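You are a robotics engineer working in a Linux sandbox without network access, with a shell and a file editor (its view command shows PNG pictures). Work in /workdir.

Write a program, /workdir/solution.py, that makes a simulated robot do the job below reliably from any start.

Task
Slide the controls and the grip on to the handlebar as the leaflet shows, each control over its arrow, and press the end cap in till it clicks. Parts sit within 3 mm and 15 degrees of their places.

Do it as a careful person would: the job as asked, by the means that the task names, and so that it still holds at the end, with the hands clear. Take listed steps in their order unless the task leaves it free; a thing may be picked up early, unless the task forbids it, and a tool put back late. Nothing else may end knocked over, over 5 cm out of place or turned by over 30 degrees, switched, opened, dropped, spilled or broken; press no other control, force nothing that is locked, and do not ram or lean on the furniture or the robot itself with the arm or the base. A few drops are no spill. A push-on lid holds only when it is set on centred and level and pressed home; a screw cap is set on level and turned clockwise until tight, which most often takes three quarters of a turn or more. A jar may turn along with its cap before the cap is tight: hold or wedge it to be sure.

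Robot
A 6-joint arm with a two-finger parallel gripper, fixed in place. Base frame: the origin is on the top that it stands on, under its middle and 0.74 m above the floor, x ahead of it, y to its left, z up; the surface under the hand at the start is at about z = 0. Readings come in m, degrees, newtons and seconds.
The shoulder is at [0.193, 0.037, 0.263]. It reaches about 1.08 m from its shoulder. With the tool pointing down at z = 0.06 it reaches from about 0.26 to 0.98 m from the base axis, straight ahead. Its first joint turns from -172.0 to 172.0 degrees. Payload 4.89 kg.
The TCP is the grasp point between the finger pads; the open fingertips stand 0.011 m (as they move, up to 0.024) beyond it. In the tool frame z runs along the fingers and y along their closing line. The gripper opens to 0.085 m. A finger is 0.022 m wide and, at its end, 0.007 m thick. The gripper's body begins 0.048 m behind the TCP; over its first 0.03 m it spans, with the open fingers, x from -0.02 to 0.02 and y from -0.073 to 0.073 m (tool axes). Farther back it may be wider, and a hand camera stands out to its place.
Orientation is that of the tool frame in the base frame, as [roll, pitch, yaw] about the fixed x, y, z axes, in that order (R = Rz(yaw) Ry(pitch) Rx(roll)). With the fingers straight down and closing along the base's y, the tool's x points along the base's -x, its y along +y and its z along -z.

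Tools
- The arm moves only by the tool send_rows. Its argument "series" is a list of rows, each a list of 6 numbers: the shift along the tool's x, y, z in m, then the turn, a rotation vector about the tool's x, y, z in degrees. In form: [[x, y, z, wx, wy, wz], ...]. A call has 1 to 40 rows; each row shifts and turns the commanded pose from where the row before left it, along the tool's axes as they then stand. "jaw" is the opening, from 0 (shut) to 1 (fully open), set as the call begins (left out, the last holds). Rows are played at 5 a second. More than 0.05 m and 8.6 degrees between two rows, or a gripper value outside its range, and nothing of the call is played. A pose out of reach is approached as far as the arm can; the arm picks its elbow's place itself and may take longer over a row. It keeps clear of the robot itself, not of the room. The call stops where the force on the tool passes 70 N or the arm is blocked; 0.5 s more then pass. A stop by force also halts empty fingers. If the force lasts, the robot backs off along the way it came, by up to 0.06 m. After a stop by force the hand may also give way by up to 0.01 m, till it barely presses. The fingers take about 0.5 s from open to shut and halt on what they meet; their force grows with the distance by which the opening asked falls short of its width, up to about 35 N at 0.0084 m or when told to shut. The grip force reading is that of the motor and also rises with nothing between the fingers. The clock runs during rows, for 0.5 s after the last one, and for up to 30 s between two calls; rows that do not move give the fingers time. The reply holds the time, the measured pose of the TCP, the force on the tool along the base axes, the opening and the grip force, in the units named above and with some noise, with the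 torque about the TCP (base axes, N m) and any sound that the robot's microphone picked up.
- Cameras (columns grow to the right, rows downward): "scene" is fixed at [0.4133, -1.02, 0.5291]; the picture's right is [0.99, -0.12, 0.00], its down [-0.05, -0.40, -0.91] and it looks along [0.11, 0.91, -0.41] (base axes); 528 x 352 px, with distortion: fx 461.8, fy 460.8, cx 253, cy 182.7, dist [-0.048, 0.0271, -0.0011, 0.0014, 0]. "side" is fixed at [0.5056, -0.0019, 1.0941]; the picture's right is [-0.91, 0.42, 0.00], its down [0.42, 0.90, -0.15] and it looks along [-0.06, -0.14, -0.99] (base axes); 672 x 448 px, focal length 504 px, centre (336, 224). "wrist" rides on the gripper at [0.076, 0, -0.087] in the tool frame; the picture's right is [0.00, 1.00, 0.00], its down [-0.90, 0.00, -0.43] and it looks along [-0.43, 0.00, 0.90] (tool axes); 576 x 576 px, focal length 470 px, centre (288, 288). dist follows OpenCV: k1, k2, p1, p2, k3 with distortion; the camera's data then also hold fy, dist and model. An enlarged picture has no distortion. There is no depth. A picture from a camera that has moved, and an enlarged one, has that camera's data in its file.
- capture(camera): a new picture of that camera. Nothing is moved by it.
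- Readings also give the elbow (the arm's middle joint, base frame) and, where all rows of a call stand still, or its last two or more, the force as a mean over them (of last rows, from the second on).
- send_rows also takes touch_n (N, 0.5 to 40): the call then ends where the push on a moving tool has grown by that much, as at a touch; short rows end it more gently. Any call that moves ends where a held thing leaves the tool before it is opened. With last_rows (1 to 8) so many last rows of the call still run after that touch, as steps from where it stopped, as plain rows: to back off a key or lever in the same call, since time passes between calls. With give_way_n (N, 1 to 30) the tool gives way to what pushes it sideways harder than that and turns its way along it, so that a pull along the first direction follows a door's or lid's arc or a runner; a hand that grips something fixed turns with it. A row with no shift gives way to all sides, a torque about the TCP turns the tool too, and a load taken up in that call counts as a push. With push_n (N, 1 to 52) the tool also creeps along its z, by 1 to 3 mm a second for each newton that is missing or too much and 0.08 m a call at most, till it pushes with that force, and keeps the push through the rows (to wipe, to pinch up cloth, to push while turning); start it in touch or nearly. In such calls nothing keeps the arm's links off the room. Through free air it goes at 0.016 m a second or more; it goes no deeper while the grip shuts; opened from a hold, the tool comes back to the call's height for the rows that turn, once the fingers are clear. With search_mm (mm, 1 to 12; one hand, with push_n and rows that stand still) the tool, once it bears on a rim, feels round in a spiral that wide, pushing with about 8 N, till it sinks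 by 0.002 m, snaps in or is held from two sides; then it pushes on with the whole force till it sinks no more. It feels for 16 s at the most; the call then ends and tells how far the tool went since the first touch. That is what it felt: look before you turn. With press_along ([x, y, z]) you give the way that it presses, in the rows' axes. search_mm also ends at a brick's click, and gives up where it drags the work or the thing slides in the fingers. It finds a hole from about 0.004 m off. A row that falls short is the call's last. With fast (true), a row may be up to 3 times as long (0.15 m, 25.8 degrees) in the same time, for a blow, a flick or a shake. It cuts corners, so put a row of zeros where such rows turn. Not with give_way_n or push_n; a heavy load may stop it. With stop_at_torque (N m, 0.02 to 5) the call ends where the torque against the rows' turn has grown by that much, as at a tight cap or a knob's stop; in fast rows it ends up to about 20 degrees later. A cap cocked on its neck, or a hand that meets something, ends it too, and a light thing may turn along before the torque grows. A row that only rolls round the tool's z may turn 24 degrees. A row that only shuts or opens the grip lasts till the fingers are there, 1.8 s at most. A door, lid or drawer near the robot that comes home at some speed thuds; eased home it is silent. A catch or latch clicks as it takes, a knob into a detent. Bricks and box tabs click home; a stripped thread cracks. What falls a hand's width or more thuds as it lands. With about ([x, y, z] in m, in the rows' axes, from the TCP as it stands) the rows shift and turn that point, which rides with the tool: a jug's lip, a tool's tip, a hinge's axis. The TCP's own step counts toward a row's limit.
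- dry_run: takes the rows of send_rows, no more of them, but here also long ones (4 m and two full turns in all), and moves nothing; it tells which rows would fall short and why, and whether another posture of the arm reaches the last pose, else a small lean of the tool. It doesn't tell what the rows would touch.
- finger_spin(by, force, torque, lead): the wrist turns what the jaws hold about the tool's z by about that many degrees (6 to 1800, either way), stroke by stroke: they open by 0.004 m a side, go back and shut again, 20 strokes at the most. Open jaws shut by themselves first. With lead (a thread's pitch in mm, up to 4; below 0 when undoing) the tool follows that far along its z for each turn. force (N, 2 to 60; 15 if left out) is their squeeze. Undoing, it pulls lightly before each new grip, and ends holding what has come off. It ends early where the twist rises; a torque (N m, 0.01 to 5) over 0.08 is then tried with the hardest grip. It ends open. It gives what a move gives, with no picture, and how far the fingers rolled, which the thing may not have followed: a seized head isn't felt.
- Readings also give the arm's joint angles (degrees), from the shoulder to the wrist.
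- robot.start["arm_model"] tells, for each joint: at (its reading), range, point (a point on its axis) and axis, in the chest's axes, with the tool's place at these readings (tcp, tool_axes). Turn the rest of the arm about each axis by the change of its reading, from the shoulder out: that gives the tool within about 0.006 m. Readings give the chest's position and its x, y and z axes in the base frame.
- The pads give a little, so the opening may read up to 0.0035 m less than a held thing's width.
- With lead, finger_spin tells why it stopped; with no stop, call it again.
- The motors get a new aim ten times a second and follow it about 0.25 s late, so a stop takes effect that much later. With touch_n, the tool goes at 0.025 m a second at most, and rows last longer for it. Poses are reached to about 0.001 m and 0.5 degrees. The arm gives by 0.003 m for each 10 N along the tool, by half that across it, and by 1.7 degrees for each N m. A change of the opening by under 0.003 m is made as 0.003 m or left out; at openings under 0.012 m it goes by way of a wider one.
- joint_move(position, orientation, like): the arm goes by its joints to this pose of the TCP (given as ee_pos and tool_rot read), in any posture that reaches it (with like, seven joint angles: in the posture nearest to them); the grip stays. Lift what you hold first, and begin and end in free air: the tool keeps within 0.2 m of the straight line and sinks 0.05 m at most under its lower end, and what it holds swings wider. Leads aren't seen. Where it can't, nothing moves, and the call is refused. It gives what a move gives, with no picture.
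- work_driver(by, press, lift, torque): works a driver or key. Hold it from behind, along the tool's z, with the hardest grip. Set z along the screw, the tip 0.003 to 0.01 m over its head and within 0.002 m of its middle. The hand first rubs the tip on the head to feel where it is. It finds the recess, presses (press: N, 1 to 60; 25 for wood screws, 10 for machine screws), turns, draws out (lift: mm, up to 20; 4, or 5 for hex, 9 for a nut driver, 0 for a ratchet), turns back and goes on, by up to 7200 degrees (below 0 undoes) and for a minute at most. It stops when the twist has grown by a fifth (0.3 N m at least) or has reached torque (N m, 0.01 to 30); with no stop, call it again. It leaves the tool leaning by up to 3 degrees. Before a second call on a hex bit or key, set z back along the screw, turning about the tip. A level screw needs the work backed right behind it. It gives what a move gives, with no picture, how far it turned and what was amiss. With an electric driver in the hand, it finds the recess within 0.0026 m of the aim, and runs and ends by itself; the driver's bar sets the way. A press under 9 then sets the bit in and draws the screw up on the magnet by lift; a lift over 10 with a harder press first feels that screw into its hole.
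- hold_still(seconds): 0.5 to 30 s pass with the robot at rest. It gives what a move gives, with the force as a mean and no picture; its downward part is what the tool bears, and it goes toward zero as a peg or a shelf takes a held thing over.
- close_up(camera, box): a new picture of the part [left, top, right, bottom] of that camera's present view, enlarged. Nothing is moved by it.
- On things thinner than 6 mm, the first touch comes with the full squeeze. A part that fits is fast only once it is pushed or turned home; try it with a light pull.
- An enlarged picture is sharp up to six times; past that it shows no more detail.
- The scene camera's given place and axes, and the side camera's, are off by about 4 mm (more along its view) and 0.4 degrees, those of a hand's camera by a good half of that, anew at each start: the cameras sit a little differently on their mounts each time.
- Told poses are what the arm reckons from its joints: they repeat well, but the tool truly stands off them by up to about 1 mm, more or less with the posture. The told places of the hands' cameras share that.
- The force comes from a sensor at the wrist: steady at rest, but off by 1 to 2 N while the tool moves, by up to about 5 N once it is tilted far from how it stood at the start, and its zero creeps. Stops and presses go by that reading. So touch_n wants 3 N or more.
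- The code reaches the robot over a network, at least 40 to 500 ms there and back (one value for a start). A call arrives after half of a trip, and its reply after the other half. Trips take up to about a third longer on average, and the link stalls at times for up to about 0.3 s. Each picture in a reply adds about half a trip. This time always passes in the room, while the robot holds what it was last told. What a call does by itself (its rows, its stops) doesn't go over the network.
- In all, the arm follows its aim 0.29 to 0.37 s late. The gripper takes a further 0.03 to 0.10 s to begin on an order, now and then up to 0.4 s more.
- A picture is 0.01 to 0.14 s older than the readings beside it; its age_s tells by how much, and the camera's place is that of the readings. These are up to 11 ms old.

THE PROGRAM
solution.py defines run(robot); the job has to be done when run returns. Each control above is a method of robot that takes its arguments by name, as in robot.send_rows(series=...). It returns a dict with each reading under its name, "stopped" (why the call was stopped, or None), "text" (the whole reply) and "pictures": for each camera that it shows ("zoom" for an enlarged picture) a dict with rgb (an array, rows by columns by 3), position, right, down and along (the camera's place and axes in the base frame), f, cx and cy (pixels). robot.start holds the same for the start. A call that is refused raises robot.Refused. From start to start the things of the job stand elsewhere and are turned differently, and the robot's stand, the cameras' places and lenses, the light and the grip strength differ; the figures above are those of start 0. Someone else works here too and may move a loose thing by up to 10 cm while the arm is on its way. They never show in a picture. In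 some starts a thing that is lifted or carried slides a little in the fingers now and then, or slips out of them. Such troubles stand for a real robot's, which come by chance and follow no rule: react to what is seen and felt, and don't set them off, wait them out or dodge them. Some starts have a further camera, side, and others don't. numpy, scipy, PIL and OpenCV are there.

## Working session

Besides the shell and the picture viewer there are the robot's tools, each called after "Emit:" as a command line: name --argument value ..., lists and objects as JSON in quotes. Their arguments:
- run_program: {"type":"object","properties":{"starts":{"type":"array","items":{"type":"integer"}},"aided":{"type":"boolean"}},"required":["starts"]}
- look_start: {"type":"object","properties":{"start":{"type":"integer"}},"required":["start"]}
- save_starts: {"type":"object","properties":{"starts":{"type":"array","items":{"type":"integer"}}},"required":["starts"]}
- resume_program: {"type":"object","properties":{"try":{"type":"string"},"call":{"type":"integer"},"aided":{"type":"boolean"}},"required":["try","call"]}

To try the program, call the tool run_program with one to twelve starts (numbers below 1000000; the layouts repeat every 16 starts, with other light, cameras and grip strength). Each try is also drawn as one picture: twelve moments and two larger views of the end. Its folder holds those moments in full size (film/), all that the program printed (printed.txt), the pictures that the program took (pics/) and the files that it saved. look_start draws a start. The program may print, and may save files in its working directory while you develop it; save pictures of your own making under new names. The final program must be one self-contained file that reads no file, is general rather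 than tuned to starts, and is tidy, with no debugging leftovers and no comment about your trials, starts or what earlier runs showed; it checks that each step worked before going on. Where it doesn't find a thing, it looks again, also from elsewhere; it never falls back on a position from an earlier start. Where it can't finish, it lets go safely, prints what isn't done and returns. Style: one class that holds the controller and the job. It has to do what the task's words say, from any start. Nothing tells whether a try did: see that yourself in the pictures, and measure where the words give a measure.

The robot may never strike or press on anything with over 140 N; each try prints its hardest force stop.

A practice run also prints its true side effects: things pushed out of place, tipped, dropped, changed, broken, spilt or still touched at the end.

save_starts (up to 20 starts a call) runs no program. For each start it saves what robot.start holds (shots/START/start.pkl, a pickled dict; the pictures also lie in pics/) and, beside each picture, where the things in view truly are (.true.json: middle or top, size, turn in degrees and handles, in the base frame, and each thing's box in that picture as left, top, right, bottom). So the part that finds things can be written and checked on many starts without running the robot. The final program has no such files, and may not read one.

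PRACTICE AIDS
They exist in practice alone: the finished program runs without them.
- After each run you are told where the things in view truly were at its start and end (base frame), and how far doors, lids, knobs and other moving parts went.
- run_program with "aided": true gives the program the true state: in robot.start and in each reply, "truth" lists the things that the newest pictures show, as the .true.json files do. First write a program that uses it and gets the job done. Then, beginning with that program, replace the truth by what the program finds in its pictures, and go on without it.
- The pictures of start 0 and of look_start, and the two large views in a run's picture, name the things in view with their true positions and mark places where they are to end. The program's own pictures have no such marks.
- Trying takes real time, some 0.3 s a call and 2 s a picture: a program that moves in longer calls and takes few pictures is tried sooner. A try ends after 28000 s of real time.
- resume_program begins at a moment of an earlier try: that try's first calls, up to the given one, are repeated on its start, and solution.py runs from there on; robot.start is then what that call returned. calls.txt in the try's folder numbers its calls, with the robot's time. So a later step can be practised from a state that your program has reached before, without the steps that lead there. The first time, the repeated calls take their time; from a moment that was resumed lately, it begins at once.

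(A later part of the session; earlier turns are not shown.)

```bash
cd /workdir && python3 -c "
import pickle,numpy as np
from PIL import Image
S=[pickle.load(open(f'shots/{i}/start.pkl','rb')) for i in range(16)]
for i,s in enumerate(S):
    print(i,s['ee_pos'],s['tool_rot'],s['joint angles'],{c:(p['rgb'].shape,p['f'],np.round(p['position'],2).tolist()) for c,p in s['pictures'].items()})
    print('   ',s['arm_model']['point'][0],s['arm_model']['point'][1],s['chest position'])
for c in ['scene','side','wrist']:
  for h in range(2):
    W=Image.new('RGB',(4*500,2*400))
    for j in range(8):
        s=S[h*8+j]
        if c in s['pictures']:
            im=Image.fromarray(s['pictures'][c]['rgb']); im.thumbnail((500,400)); W.paste(im,((j%4)*500,(j//4)*400))
    W.save(f'pics/m_{c}_{h}.png')
"
```

```text
0 [0.3167, -0.4241, 0.3252] [-179.9, 0.0, 180.0] [-74.5, 0.6, 0.0, 107.4, 108.1, 90.1, -74.5] {'scene': ((352, 528, 3), 461.8, [0.41, -1.02, 0.53]), 'wrist': ((576, 576, 3), 470.2, [0.24, -0.42, 0.41]), 'side': ((448, 672, 3), 503.7, [0.51, -0.0, 1.09])}
    [0.06, 0.0, 0.0] [0.193, 0.0369, 0.0] [-0.0, -0.0, 0.2629]
1 [0.563, -0.2154, 0.2894] [-180.0, 0.0, -180.0] [-37.3, 9.4, 0.0, 103.2, 112.6, 90.0, -37.3] {'scene': ((352, 528, 3), 461.8, [1.38, -0.1, 0.37]), 'wrist': ((576, 576, 3), 470.2, [0.49, -0.21, 0.38]), 'side': ((448, 672, 3), 615.4, [0.54, -0.46, 1.08])}
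    [0.06, 0.0, 0.0] [0.1437, 0.1097, 0.0] [-0.0008, -0.0001, 0.2631]
2 [0.1878, -0.5094, 0.2963] [-180.0, 0.0, 179.9] [-90.7, 6.0, 0.0, 106.1, 112.1, 90.0, -90.6] {'scene': ((352, 528, 3), 461.8, [1.33, -0.12, 0.39]), 'wrist': ((576, 576, 3), 470.2, [0.11, -0.51, 0.38]), 'side': ((448, 672, 3), 556.7, [0.58, -0.14, 1.06])}
    [0.06, 0.0, 0.0] [0.198, -0.0017, 0.0] [-0.0001, 0.0, 0.2629]
3 [0.097, -0.5403, 0.2997] [-180.0, 0.0, -180.0] [-100.4, 8.0, 0.0, 103.2, 111.3, 90.0, -100.4] {'scene': ((352, 528, 3), 409.1, [0.52, 0.48, 0.39]), 'wrist': ((576, 576, 3), 470.2, [0.02, -0.54, 0.39]), 'side': ((448, 672, 3), 615.4, [0.03, -0.37, 1.08])}
    [0.06, 0.0, 0.0] [0.1957, -0.025, 0.0] [0.0, 0.0, 0.2632]
4 [0.5128, -0.1415, 0.3546] [180.0, 0.0, 180.0] [-33.8, -3.6, 0.0, 106.9, 103.4, 90.0, -33.8] {'scene': ((352, 528, 3), 432.0, [0.62, -0.1, 1.1]), 'wrist': ((576, 576, 3), 470.2, [0.44, -0.14, 0.44]), 'side': ((448, 672, 3), 556.4, [0.54, -0.88, 0.75])}
    [0.06, 0.0, 0.0] [0.1367, 0.1147, 0.0] [0.0002, -0.0, 0.263]
5 [0.4726, -0.0848, 0.3] [-180.0, 0.0, -179.9] [-30.1, -9.0, 0.0, 120.1, 111.0, 90.0, -30.2] {'scene': ((352, 528, 3), 387.6, [0.01, 0.63, 0.51]), 'wrist': ((576, 576, 3), 470.2, [0.4, -0.08, 0.39]), 'side': ((448, 672, 3), 615.4, [0.12, -0.04, 1.06])}
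    [0.06, 0.0, 0.0] [0.1292, 0.1194, 0.0] [0.0001, 0.0002, 0.2628]
6 [0.4652, -0.1339, 0.3091] [180.0, 0.0, 180.0] [-36.6, -8.7, 0.0, 118.4, 109.7, 90.0, -36.6] {'scene': ((352, 528, 3), 461.8, [-0.26, 0.83, 0.44]), 'wrist': ((576, 576, 3), 470.2, [0.39, -0.13, 0.4]), 'side': ((448, 672, 3), 615.4, [0.51, -0.82, 0.79])}
    [0.06, 0.0, 0.0] [0.1422, 0.1108, 0.0] [-0.0002, 0.0001, 0.263]
7 [0.3485, -0.5404, 0.2773] [180.0, 0.0, 180.0] [-74.5, 18.4, 0.0, 93.6, 112.0, 90.0, -74.6] {'scene': ((352, 528, 3), 461.8, [1.63, 0.08, 0.53]), 'wrist': ((576, 576, 3), 470.2, [0.27, -0.54, 0.36]), 'side': ((448, 672, 3), 615.4, [0.55, -0.06, 1.03])}
    [0.06, 0.0, 0.0] [0.193, 0.0368, 0.0] [0.0, -0.0, 0.2629]
8 [0.3994, 0.2546, 0.2968] [180.0, 0.0, 180.0] [18.5, -8.3, 0.0, 120.0, 111.7, 90.1, 18.5] {'scene': ((352, 528, 3), 390.9, [0.04, 0.52, 0.57]), 'wrist': ((576, 576, 3), 470.2, [0.32, 0.25, 0.38]), 'side': ((448, 672, 3), 526.7, [0.62, -0.79, 0.9])}
    [0.06, 0.0, 0.0] [0.0162, 0.1309, 0.0] [-0.0, -0.0, 0.2631]
9 [0.4069, -0.4052, 0.3461] [-180.0, 0.0, 180.0] [-64.0, 4.9, 0.0, 99.6, 104.6, 90.0, -64.0] {'scene': ((352, 528, 3), 461.8, [1.17, 0.29, 0.43]), 'wrist': ((576, 576, 3), 470.2, [0.33, -0.41, 0.43]), 'side': ((448, 672, 3), 576.4, [0.7, -0.07, 1.05])}
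    [0.06, 0.0, 0.0] [0.184, 0.0605, 0.0] [-0.0001, 0.0001, 0.2632]
10 [0.3383, -0.3166, 0.3231] [180.0, 0.0, -179.9] [-67.2, -10.1, 0.0, 117.4, 107.3, 90.0, -67.3] {'scene': ((352, 528, 3), 380.4, [0.55, 0.4, 0.56]), 'wrist': ((576, 576, 3), 470.2, [0.26, -0.32, 0.41]), 'side': ((448, 672, 3), 477.2, [-0.13, -0.88, 0.89])}
    [0.06, 0.0, 0.0] [0.1873, 0.0534, 0.0] [0.0001, -0.0, 0.2631]
11 [0.5885, -0.2438, 0.2998] [-179.9, 0.0, 180.0] [-38.1, 13.3, 0.0, 96.8, 110.2, 90.0, -38.1] {'scene': ((352, 528, 3), 232.1, [0.4, -0.65, 0.56]), 'wrist': ((576, 576, 3), 470.2, [0.51, -0.24, 0.39]), 'side': ((448, 672, 3), 529.1, [0.3, 0.13, 1.01])}
    [0.06, 0.0, 0.0] [0.1451, 0.1087, 0.0] [0.0, -0.0001, 0.2629]
12 [0.1757, -0.4915, 0.271] [-179.9, 0.0, 179.9] [-92.1, 4.7, 0.0, 111.6, 116.4, 90.0, -92.0] {'scene': ((352, 528, 3), 237.5, [0.4, 0.5, 0.72]), 'wrist': ((576, 576, 3), 470.2, [0.1, -0.49, 0.36]), 'side': ((448, 672, 3), 563.1, [0.27, -0.42, 1.09])}
    [0.06, 0.0, 0.0] [0.1979, -0.0051, 0.0] [0.0, 0.0, 0.263]
13 [0.5415, 0.0727, 0.3773] [179.9, 0.1, -179.9] [-7.4, -2.5, 0.0, 102.5, 100.1, 89.9, -7.6] {'scene': ((352, 528, 3), 461.8, [1.49, 0.54, 0.41]), 'wrist': ((576, 576, 3), 470.2, [0.46, 0.07, 0.46]), 'side': ((448, 672, 3), 553.0, [0.7, 0.0, 1.06])}
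    [0.06, 0.0, 0.0] [0.0779, 0.1368, 0.0] [0.0001, -0.0001, 0.2631]
14 [0.5359, 0.017, 0.3061] [180.0, 0.1, 180.0] [-14.3, -1.3, 0.0, 112.2, 111.0, 90.0, -14.3] {'scene': ((352, 528, 3), 451.6, [-0.07, 0.52, 0.44]), 'wrist': ((576, 576, 3), 470.2, [0.46, 0.02, 0.39]), 'side': ((448, 672, 3), 504.7, [0.58, -0.75, 0.94])}
    [0.06, 0.0, 0.0] [0.094, 0.1337, 0.0] [-0.0002, -0.0001, 0.263]
15 [0.426, 0.364, 0.3304] [-180.0, 0.0, 179.9] [29.8, 3.2, 0.0, 103.8, 107.0, 90.0, 29.9] {'scene': ((352, 528, 3), 390.7, [-0.11, 0.59, 0.49]), 'wrist': ((576, 576, 3), 470.2, [0.35, 0.36, 0.42]), 'side': ((448, 672, 3), 615.4, [0.2, -0.5, 1.37])}
    [0.06, 0.0, 0.0] [-0.0086, 0.1198, 0.0] [0.0, -0.0001, 0.263]
```

View /workdir/pics/m_scene_0.png

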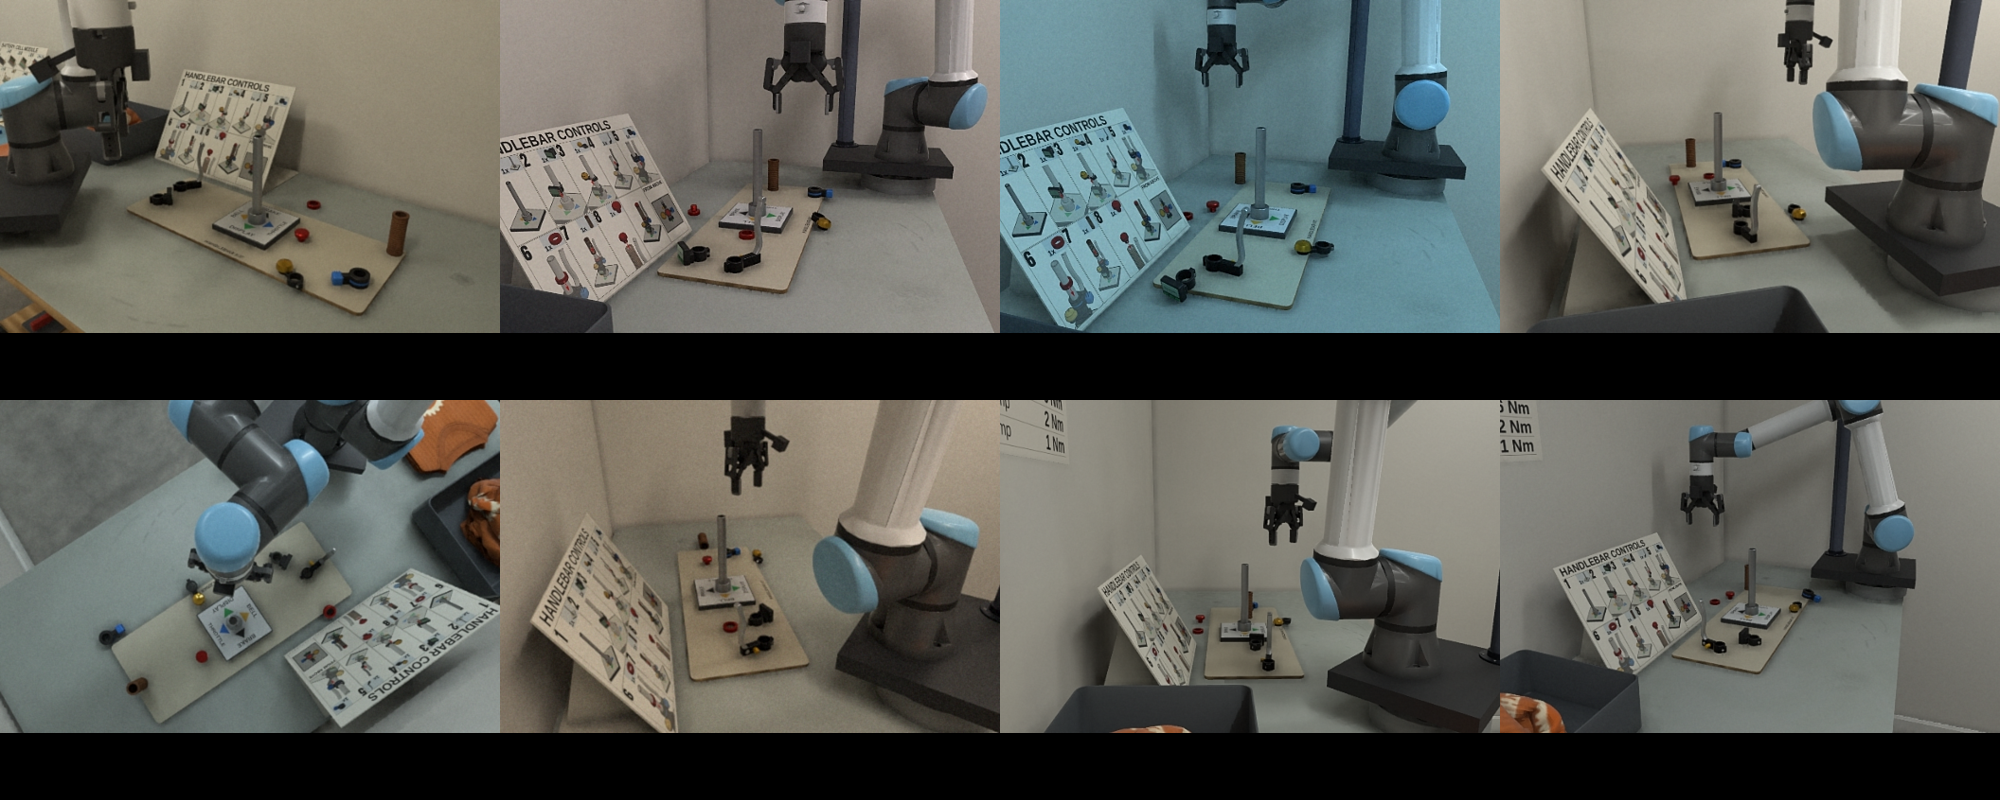

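View /workdir/pics/m_scene_1.png

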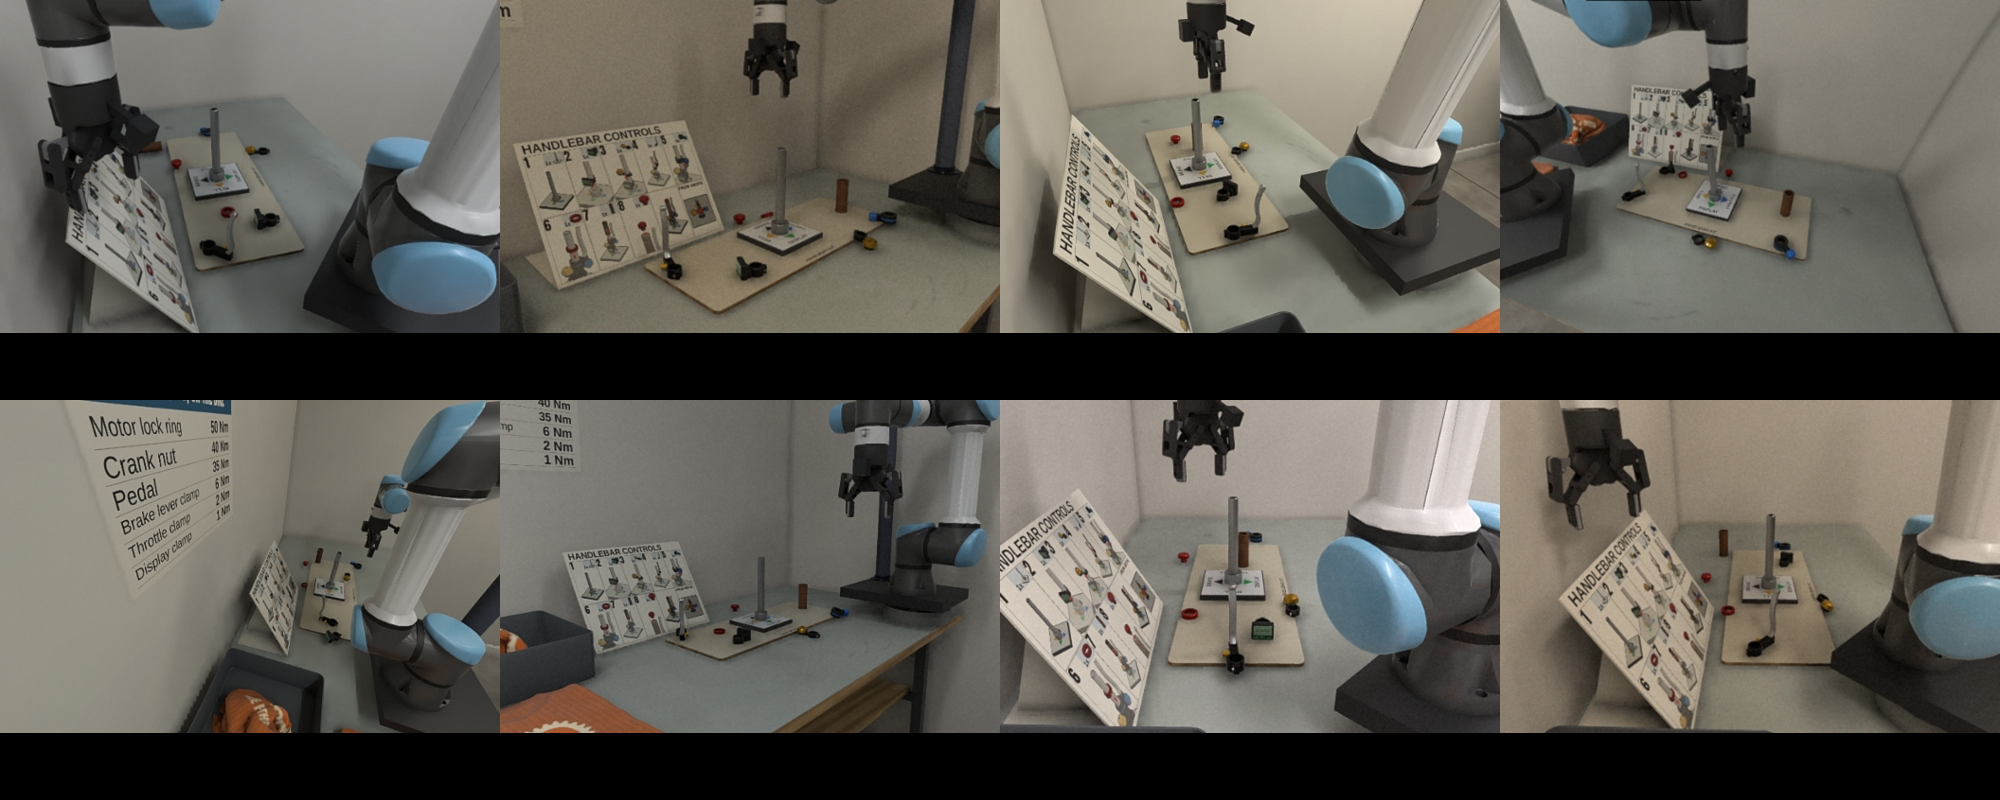

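View /workdir/pics/m_side_0.png

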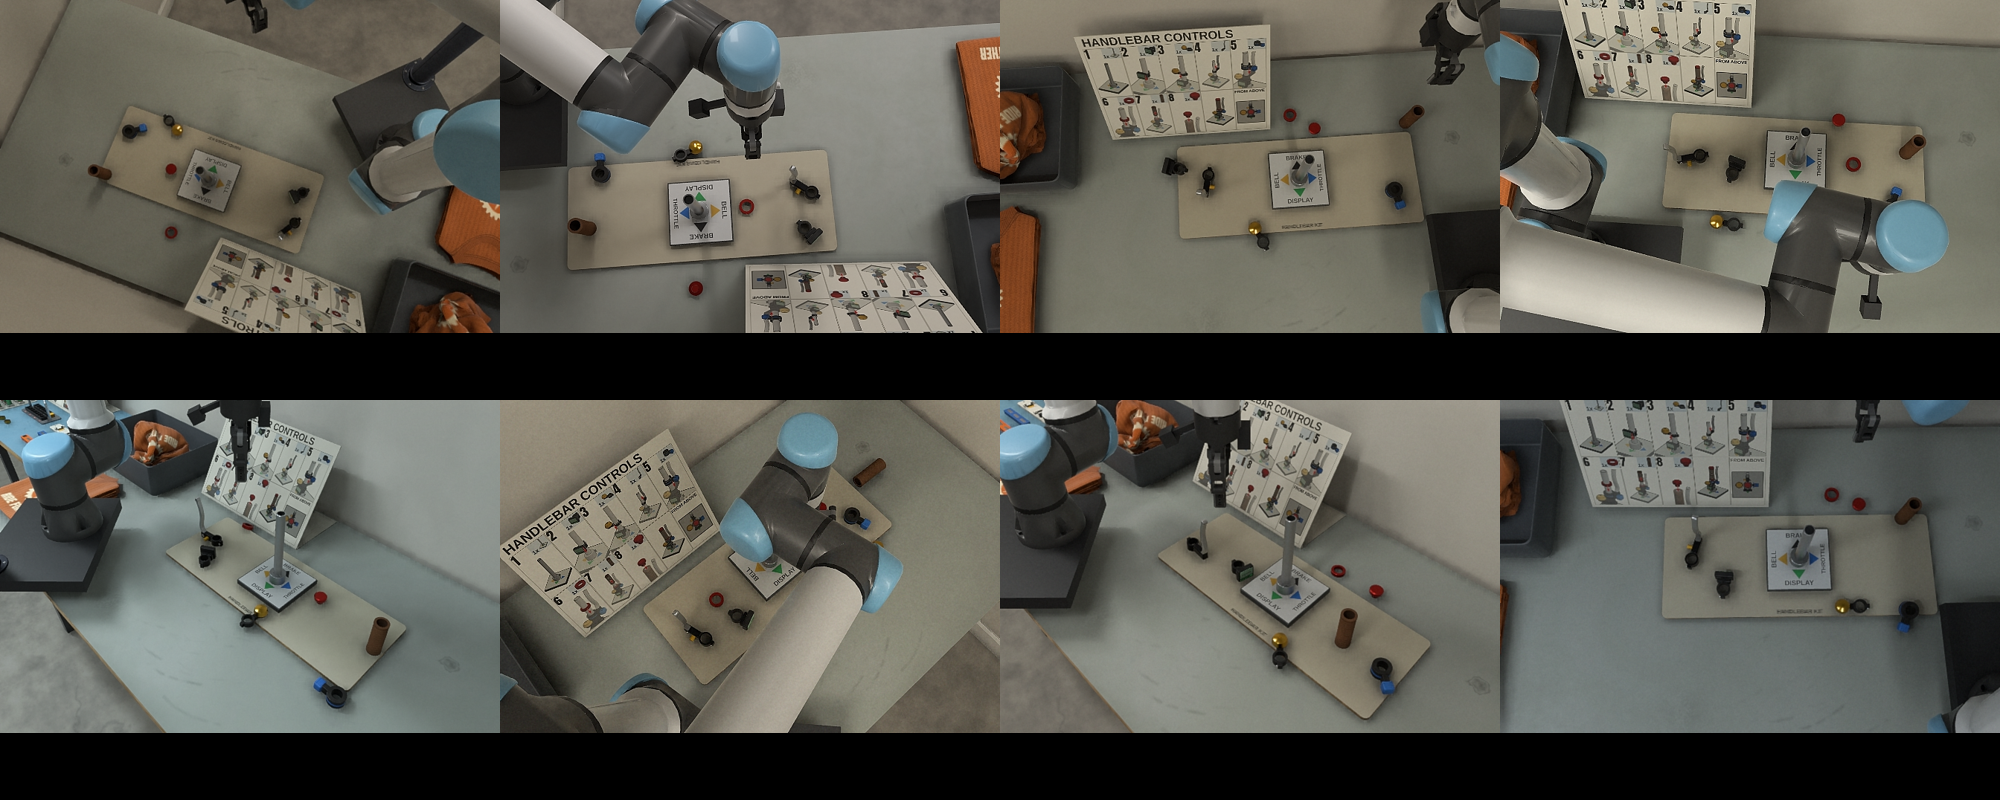

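View /workdir/pics/m_side_1.png

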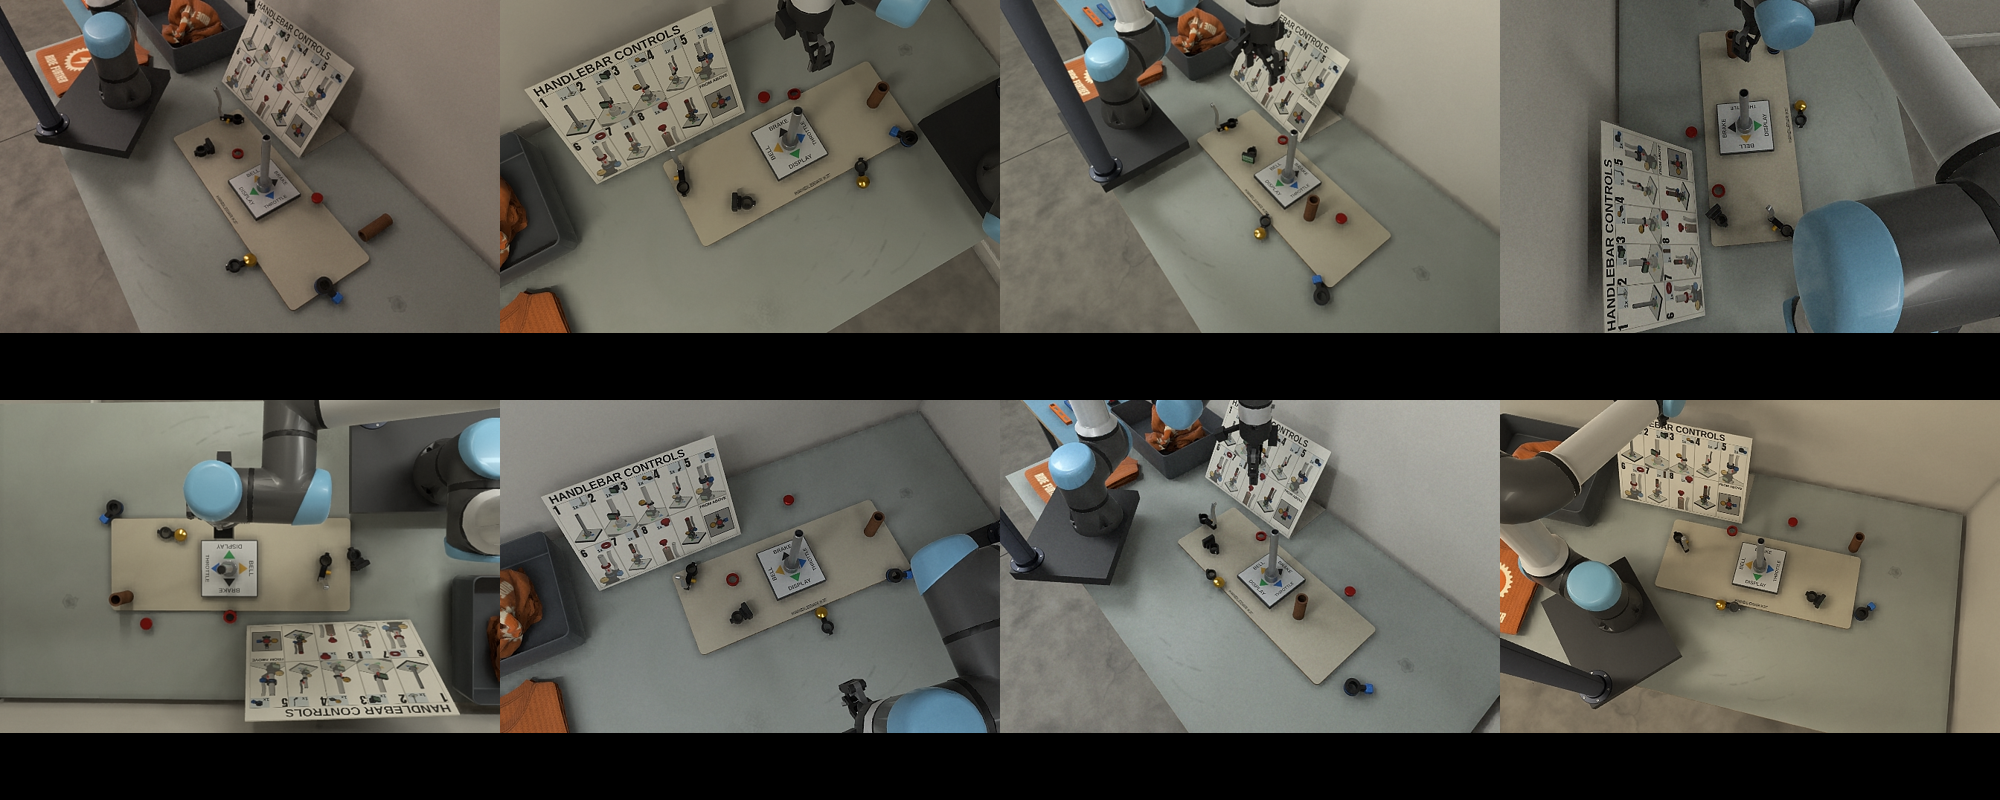

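View /workdir/pics/m_wrist_0.png

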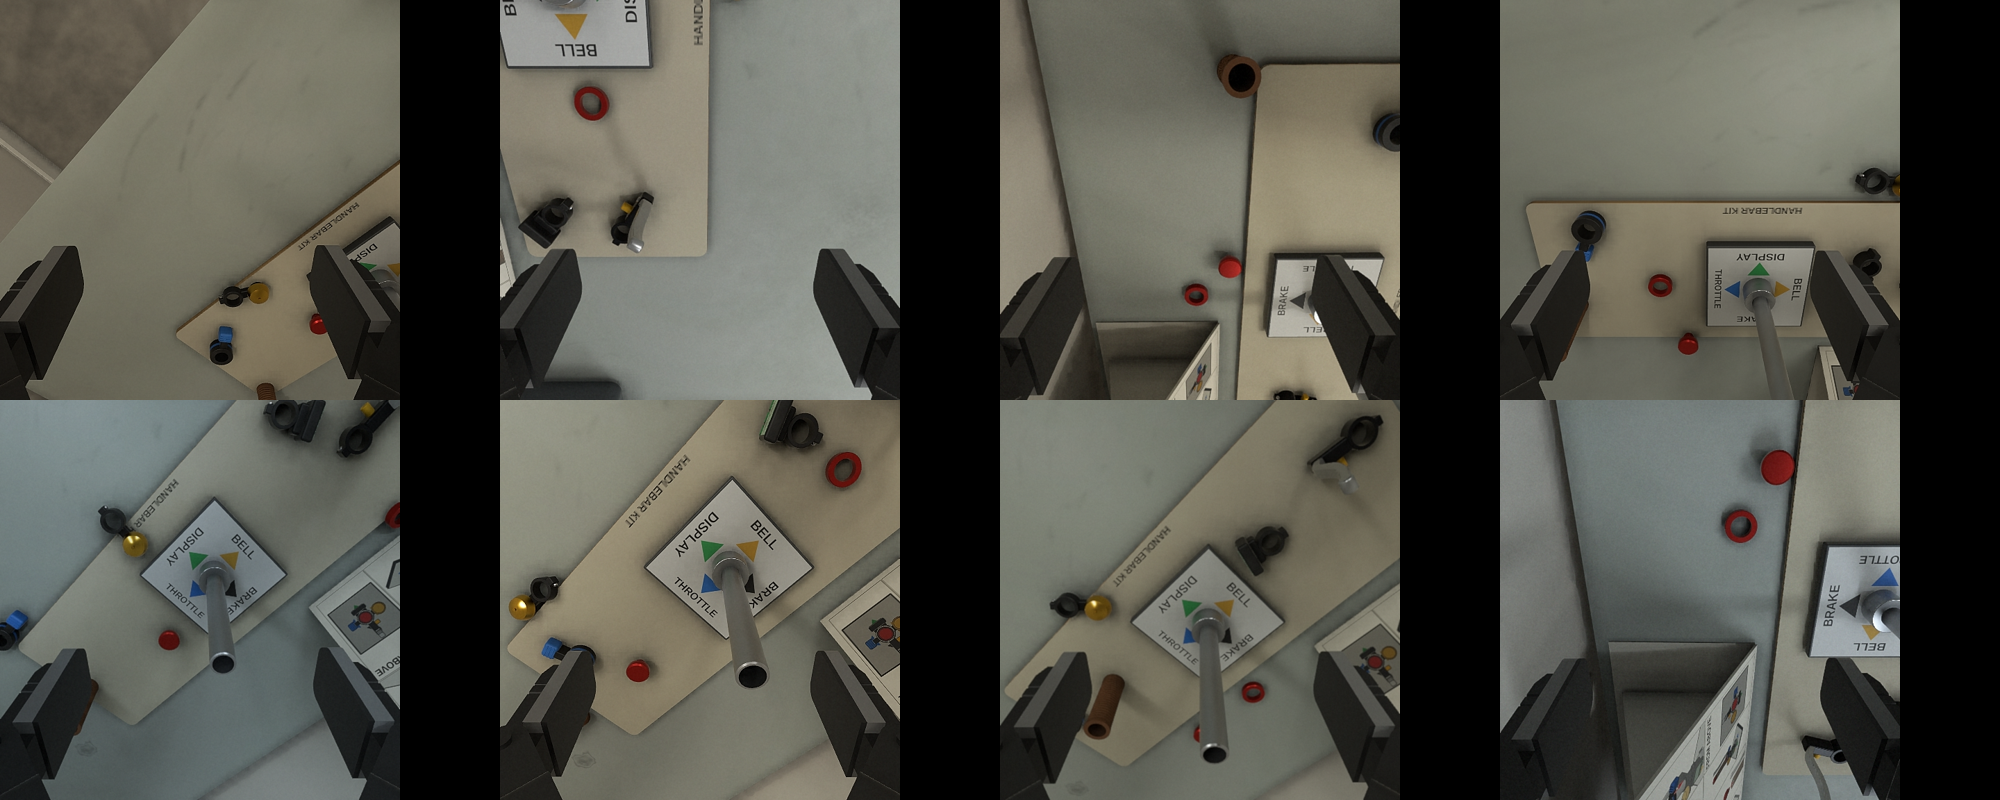

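```bash
cd /workdir && cat > solution.py <<'EOF'
import numpy as np
from PIL import Image
def run(robot):
    r=robot.close_up(camera='side', box=[90,20,380,200])
    print(r['text']); print({k:(v if k!='rgb' else v.shape) for k,v in r['pictures']['zoom'].items()})
    for b in ([95,40,195,140],[180,35,280,135],[265,30,365,130],[120,100,220,200],[200,95,300,195],[275,90,375,190]):
        r=robot.close_up(camera='side', box=b)
        print({k:(v if k!='rgb' else v.shape) for k,v in r['pictures']['zoom'].items()})
    r=robot.capture(camera='wrist'); print(r['text'], r.keys())
    r=robot.send_rows(series=[[0,0,-0.01,0,0,0]]); print(r['text'], r.keys(), r['pictures'].keys()); print(r.get('truth'))
    print(dir(robot))
EOF
```

```text
(no output)
```

Emit:
run_program --starts '[2]' --aided true

```text
start 2: the program ran to its end; ended at 2 s after 9 calls; force stops 0; side effects: none; picture: runs/002_start2/film.png
truly, at the start (base frame, m): clip-on display middle [0.752, -0.385, 0.026], turned 73.0 degrees; bike bell middle [0.55, -0.198, 0.022], turned 27.0 degrees; cut-out brake lever middle [0.672, -0.336, 0.073], turned 168.0 degrees; blue paddle throttle middle [0.196, -0.275, 0.02], turned -165.0 degrees; grip collar middle [0.444, -0.514, 0.005], turned 94.0 degrees; rubber grip middle [0.136, -0.472, 0.045], turned -112.0 degrees; bar end cap middle [0.384, -0.468, 0.012], turned -13.0 degrees; handlebar stand middle [0.44, -0.335, 0.118], turned 180.0 degrees; handlebar kit board middle [0.44, -0.325, 0.004], turned 180.0 degrees
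truly, at the end (base frame, m): clip-on display middle [0.752, -0.385, 0.026], turned 73.0 degrees; bike bell middle [0.55, -0.198, 0.022], turned 27.0 degrees; cut-out brake lever middle [0.672, -0.336, 0.073], turned 168.0 degrees; blue paddle throttle middle [0.196, -0.275, 0.02], turned -165.0 degrees; grip collar middle [0.444, -0.514, 0.005], turned 94.0 degrees; rubber grip middle [0.136, -0.472, 0.045], turned -112.0 degrees; bar end cap middle [0.384, -0.468, 0.012], turned -13.0 degrees; handlebar stand middle [0.44, -0.335, 0.118], turned 180.0 degrees; handlebar kit board middle [0.44, -0.325, 0.004], turned 180.0 degrees
s(['stopped', 'text', 'taken', 'truth', 'pictures'])
time: 2.0
ee_pos: [0.1877, -0.5091, 0.3065]
tool_rot: [-180.0, 0.0, 179.9]
contact_force: [-0.4, 0.0, 0.4]
moment: [0.0, -0.05, 0.0]
opening: 0.0853
gripper_force: 0.2
joint angles: [-90.7, 5.5, 0.0, 105.1, 110.6, 90.0, -90.6]
elbow: [0.0669, -0.0401, 0.6861]
joints allow a turn about the tool's z of: [260.0, -80.0]
chest position: [-0.0001, 0.0, 0.2629]
chest axes: [[1.0, 0.0, 0.0], [0.0, 1.0, 0.0], [0.0, 0.0, 1.0]] dict_keys(['stopped', 'text', 'time', 'ee_pos', 'tool_rot', 'contact_force', 'moment', 'opening', 'gripper_force', 'joint angles', 'elbow', "joints allow a turn about the tool's z of", 'chest position', 'chest axes', 'truth', 'pictures']) dict_keys([])
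[{'name': 'clip-on display', 'centre': [0.752, -0.385, 0.026], 'size': [0.042, 0.057, 0.034], 'yaw': 73.0, 'tilt': 17, 'foot_top_z': [0.0, 0.053]}, {'name': 'bike bell', 'centre': [0.55, -0.198, 0.022], 'size': [0.034, 0.078, 0.026], 'yaw': 27.0, 'tilt': 0, 'foot_top_z': [0.009, 0.035]}, {'name': 'cut-out brake lever', 'centre': [0.672, -0.336, 0.073], 'size': [0.036, 0.091, 0.129], 'yaw': 168.0, 'tilt': 0, 'foot_top_z': [0.009, 0.138]}, {'name': 'blue paddle throttle', 'centre': [0.196, -0.275, 0.02], 'size': [0.039, 0.07, 0.022], 'yaw': -165.0, 'tilt': 0, 'foot_top_z': [0.009, 0.031]}, {'name': 'grip collar', 'centre': [0.444, -0.514, 0.005], 'size': [0.035, 0.035, 0.01], 'yaw': 94.0, 'tilt': 0, 'foot_top_z': [0.0, 0.01]}, {'name': 'rubber grip', 'centre': [0.136, -0.472, 0.045], 'size': [0.032, 0.032, 0.09], 'yaw': -112.0, 'tilt': 0, 'foot_top_z': [0.0, 0.09]}, {'name': 'bar end cap', 'centre': [0.384, -0.468, 0.012], 'size': [0.032, 0.032, 0.024], 'yaw': -13.0, 'tilt': 0, 'foot_top_z': [0.0, 0.024]}, {'name': 'handlebar stand', 'centre': [0.44, -0.335, 0.118], 'size': [0.146, 0.146, 0.217], 'yaw': 180.0, 'tilt': 0, 'foot_top_z': [0.009, 0.226]}, {'name': 'handlebar kit board', 'centre': [0.44, -0.325, 0.004], 'size': [0.62, 0.24, 0.009], 'yaw': 180.0, 'tilt': 0, 'foot_top_z': [0.0, 0.009]}]
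['Refused', '__class__', '__delattr__', '__dict__', '__dir__', '__doc__', '__eq__', '__firstlineno__', '__format__', '__ge__', '__getattr__', '__getattribute__', '__getstate__', '__gt__', '__hash__', '__init__', '__init_subclass__', '__le__', '__lt__', '__module__', '__ne__', '__new__', '__reduce__', '__reduce_ex__', '__repr__', '__setattr__', '__sizeof__', '__static_attributes__', '__str__', '__subclasshook__', '__weakref__', '_answer', '_n', 'start']
```

```bash
cd /workdir && ls -R runs/002_start2; cat runs/002_start2/printed.txt | head -20 | cut -c1-400; cat runs/002_start2/calls.txt
```

```text
runs/002_start2:
calls.txt
film
film.png
pics
printed.txt
solution.py

runs/002_start2/film:
00_0s.png
01_0s.png
02_0s.png
03_0s.png
04_0s.png
05_0s.png
06_2s.png
07_2s.png
08_2s.png
09_2s.png
10_2s.png
11_2s.png

runs/002_start2/pics:
000_scene.json
000_scene.png
000_side.json
000_side.png
000_wrist.json
000_wrist.png
001_zoom.json
001_zoom.png
002_zoom.json
002_zoom.png
003_zoom.json
003_zoom.png
004_zoom.json
004_zoom.png
005_zoom.json
005_zoom.png
006_zoom.json
006_zoom.png
007_zoom.json
007_zoom.png
008_wrist.json
008_wrist.png
2.32 times; it has an f, cx and cy of its own
{'position': array([ 0.5751, -0.136 ,  1.0605]), 'right': array([-0.9975,  0.0701,  0.    ]), 'down': array([ 0.0683,  0.9713, -0.2279]), 'along': array([-0.016 , -0.2274, -0.9737]), 'f': 1290.0, 'cx': 570.0, 'cy': 488.2, 'age_s': 0.045, 'rgb': (448, 672, 3)}
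{'position': array([ 0.5751, -0.136 ,  1.0605]), 'right': array([-0.9975,  0.0701,  0.    ]), 'down': array([ 0.0683,  0.9713, -0.2279]), 'along': array([-0.016 , -0.2274, -0.9737]), 'f': 2494.0, 'cx': 1191.7, 'cy': 824.3, 'age_s': 0.041, 'rgb': (448, 672, 3)}
{'position': array([ 0.5751, -0.136 ,  1.0605]), 'right': array([-0.9975,  0.0701,  0.    ]), 'down': array([ 0.0683,  0.9713, -0.2279]), 'along': array([-0.016 , -0.2274, -0.9737]), 'f': 2494.0, 'cx': 810.9, 'cy': 846.7, 'age_s': 0.047, 'rgb': (448, 672, 3)}
{'position': array([ 0.5751, -0.136 ,  1.0605]), 'right': array([-0.9975,  0.0701,  0.    ]), 'down': array([ 0.0683,  0.9713, -0.2279]), 'along': array([-0.016 , -0.2274, -0.9737]), 'f': 2494.0, 'cx': 430.1, 'cy': 869.1, 'age_s': 0.044, 'rgb': (448, 672, 3)}
{'position': array([ 0.5751, -0.136 ,  1.0605]), 'right': array([-0.9975,  0.0701,  0.    ]), 'down': array([ 0.0683,  0.9713, -0.2279]), 'along': array([-0.016 , -0.2274, -0.9737]), 'f': 2494.0, 'cx': 1079.7, 'cy': 555.5, 'age_s': 0.016, 'rgb': (448, 672, 3)}
{'position': array([ 0.5751, -0.136 ,  1.0605]), 'right': array([-0.9975,  0.0701,  0.    ]), 'down': array([ 0.0683,  0.9713, -0.2279]), 'along': array([-0.016 , -0.2274, -0.9737]), 'f': 2494.0, 'cx': 721.3, 'cy': 577.9, 'age_s': 0.046, 'rgb': (448, 672, 3)}
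{'position': array([ 0.5751, -0.136 ,  1.0605]), 'right': array([-0.9975,  0.0701,  0.    ]), 'down': array([ 0.0683,  0.9713, -0.2279]), 'along': array([-0.016 , -0.2274, -0.9737]), 'f': 2494.0, 'cx': 385.3, 'cy': 600.3, 'age_s': 0.018, 'rgb': (448, 672, 3)}
taken dict_keys(['stopped', 'text', 'taken', 'truth', 'pictures'])
time: 2.0
ee_pos: [0.1877, -0.5091, 0.3065]
tool_rot: [-180.0, 0.0, 179.9]
contact_force: [-0.4, 0.0, 0.4]
moment: [0.0, -0.05, 0.0]
opening: 0.0853
gripper_force: 0.2
joint angles: [-90.7, 5.5, 0.0, 105.1, 110.6, 90.0, -90.6]
elbow: [0.0669, -0.0401, 0.6861]
joints allow a turn about the tool's z of: [260.0, -80.0]
chest position: [-0.0001, 0.0, 0.2629]
1 0.1 s close_up
2 0.2 s close_up
3 0.3 s close_up
4 0.5 s close_up
5 0.6 s close_up
6 0.7 s close_up
7 0.9 s close_up
8 1.0 s capture
9 2.0 s send_rows
```

```bash
cd /workdir && python3 -c "
from PIL import Image
W=Image.new('RGB',(672*3,448*2))
for j in range(6): W.paste(Image.open(f'runs/002_start2/pics/00{j+2}_zoom.png'),((j%3)*672,(j//3)*448))
W.save('pics/leaf.png')"
```

```text
(no output)
```

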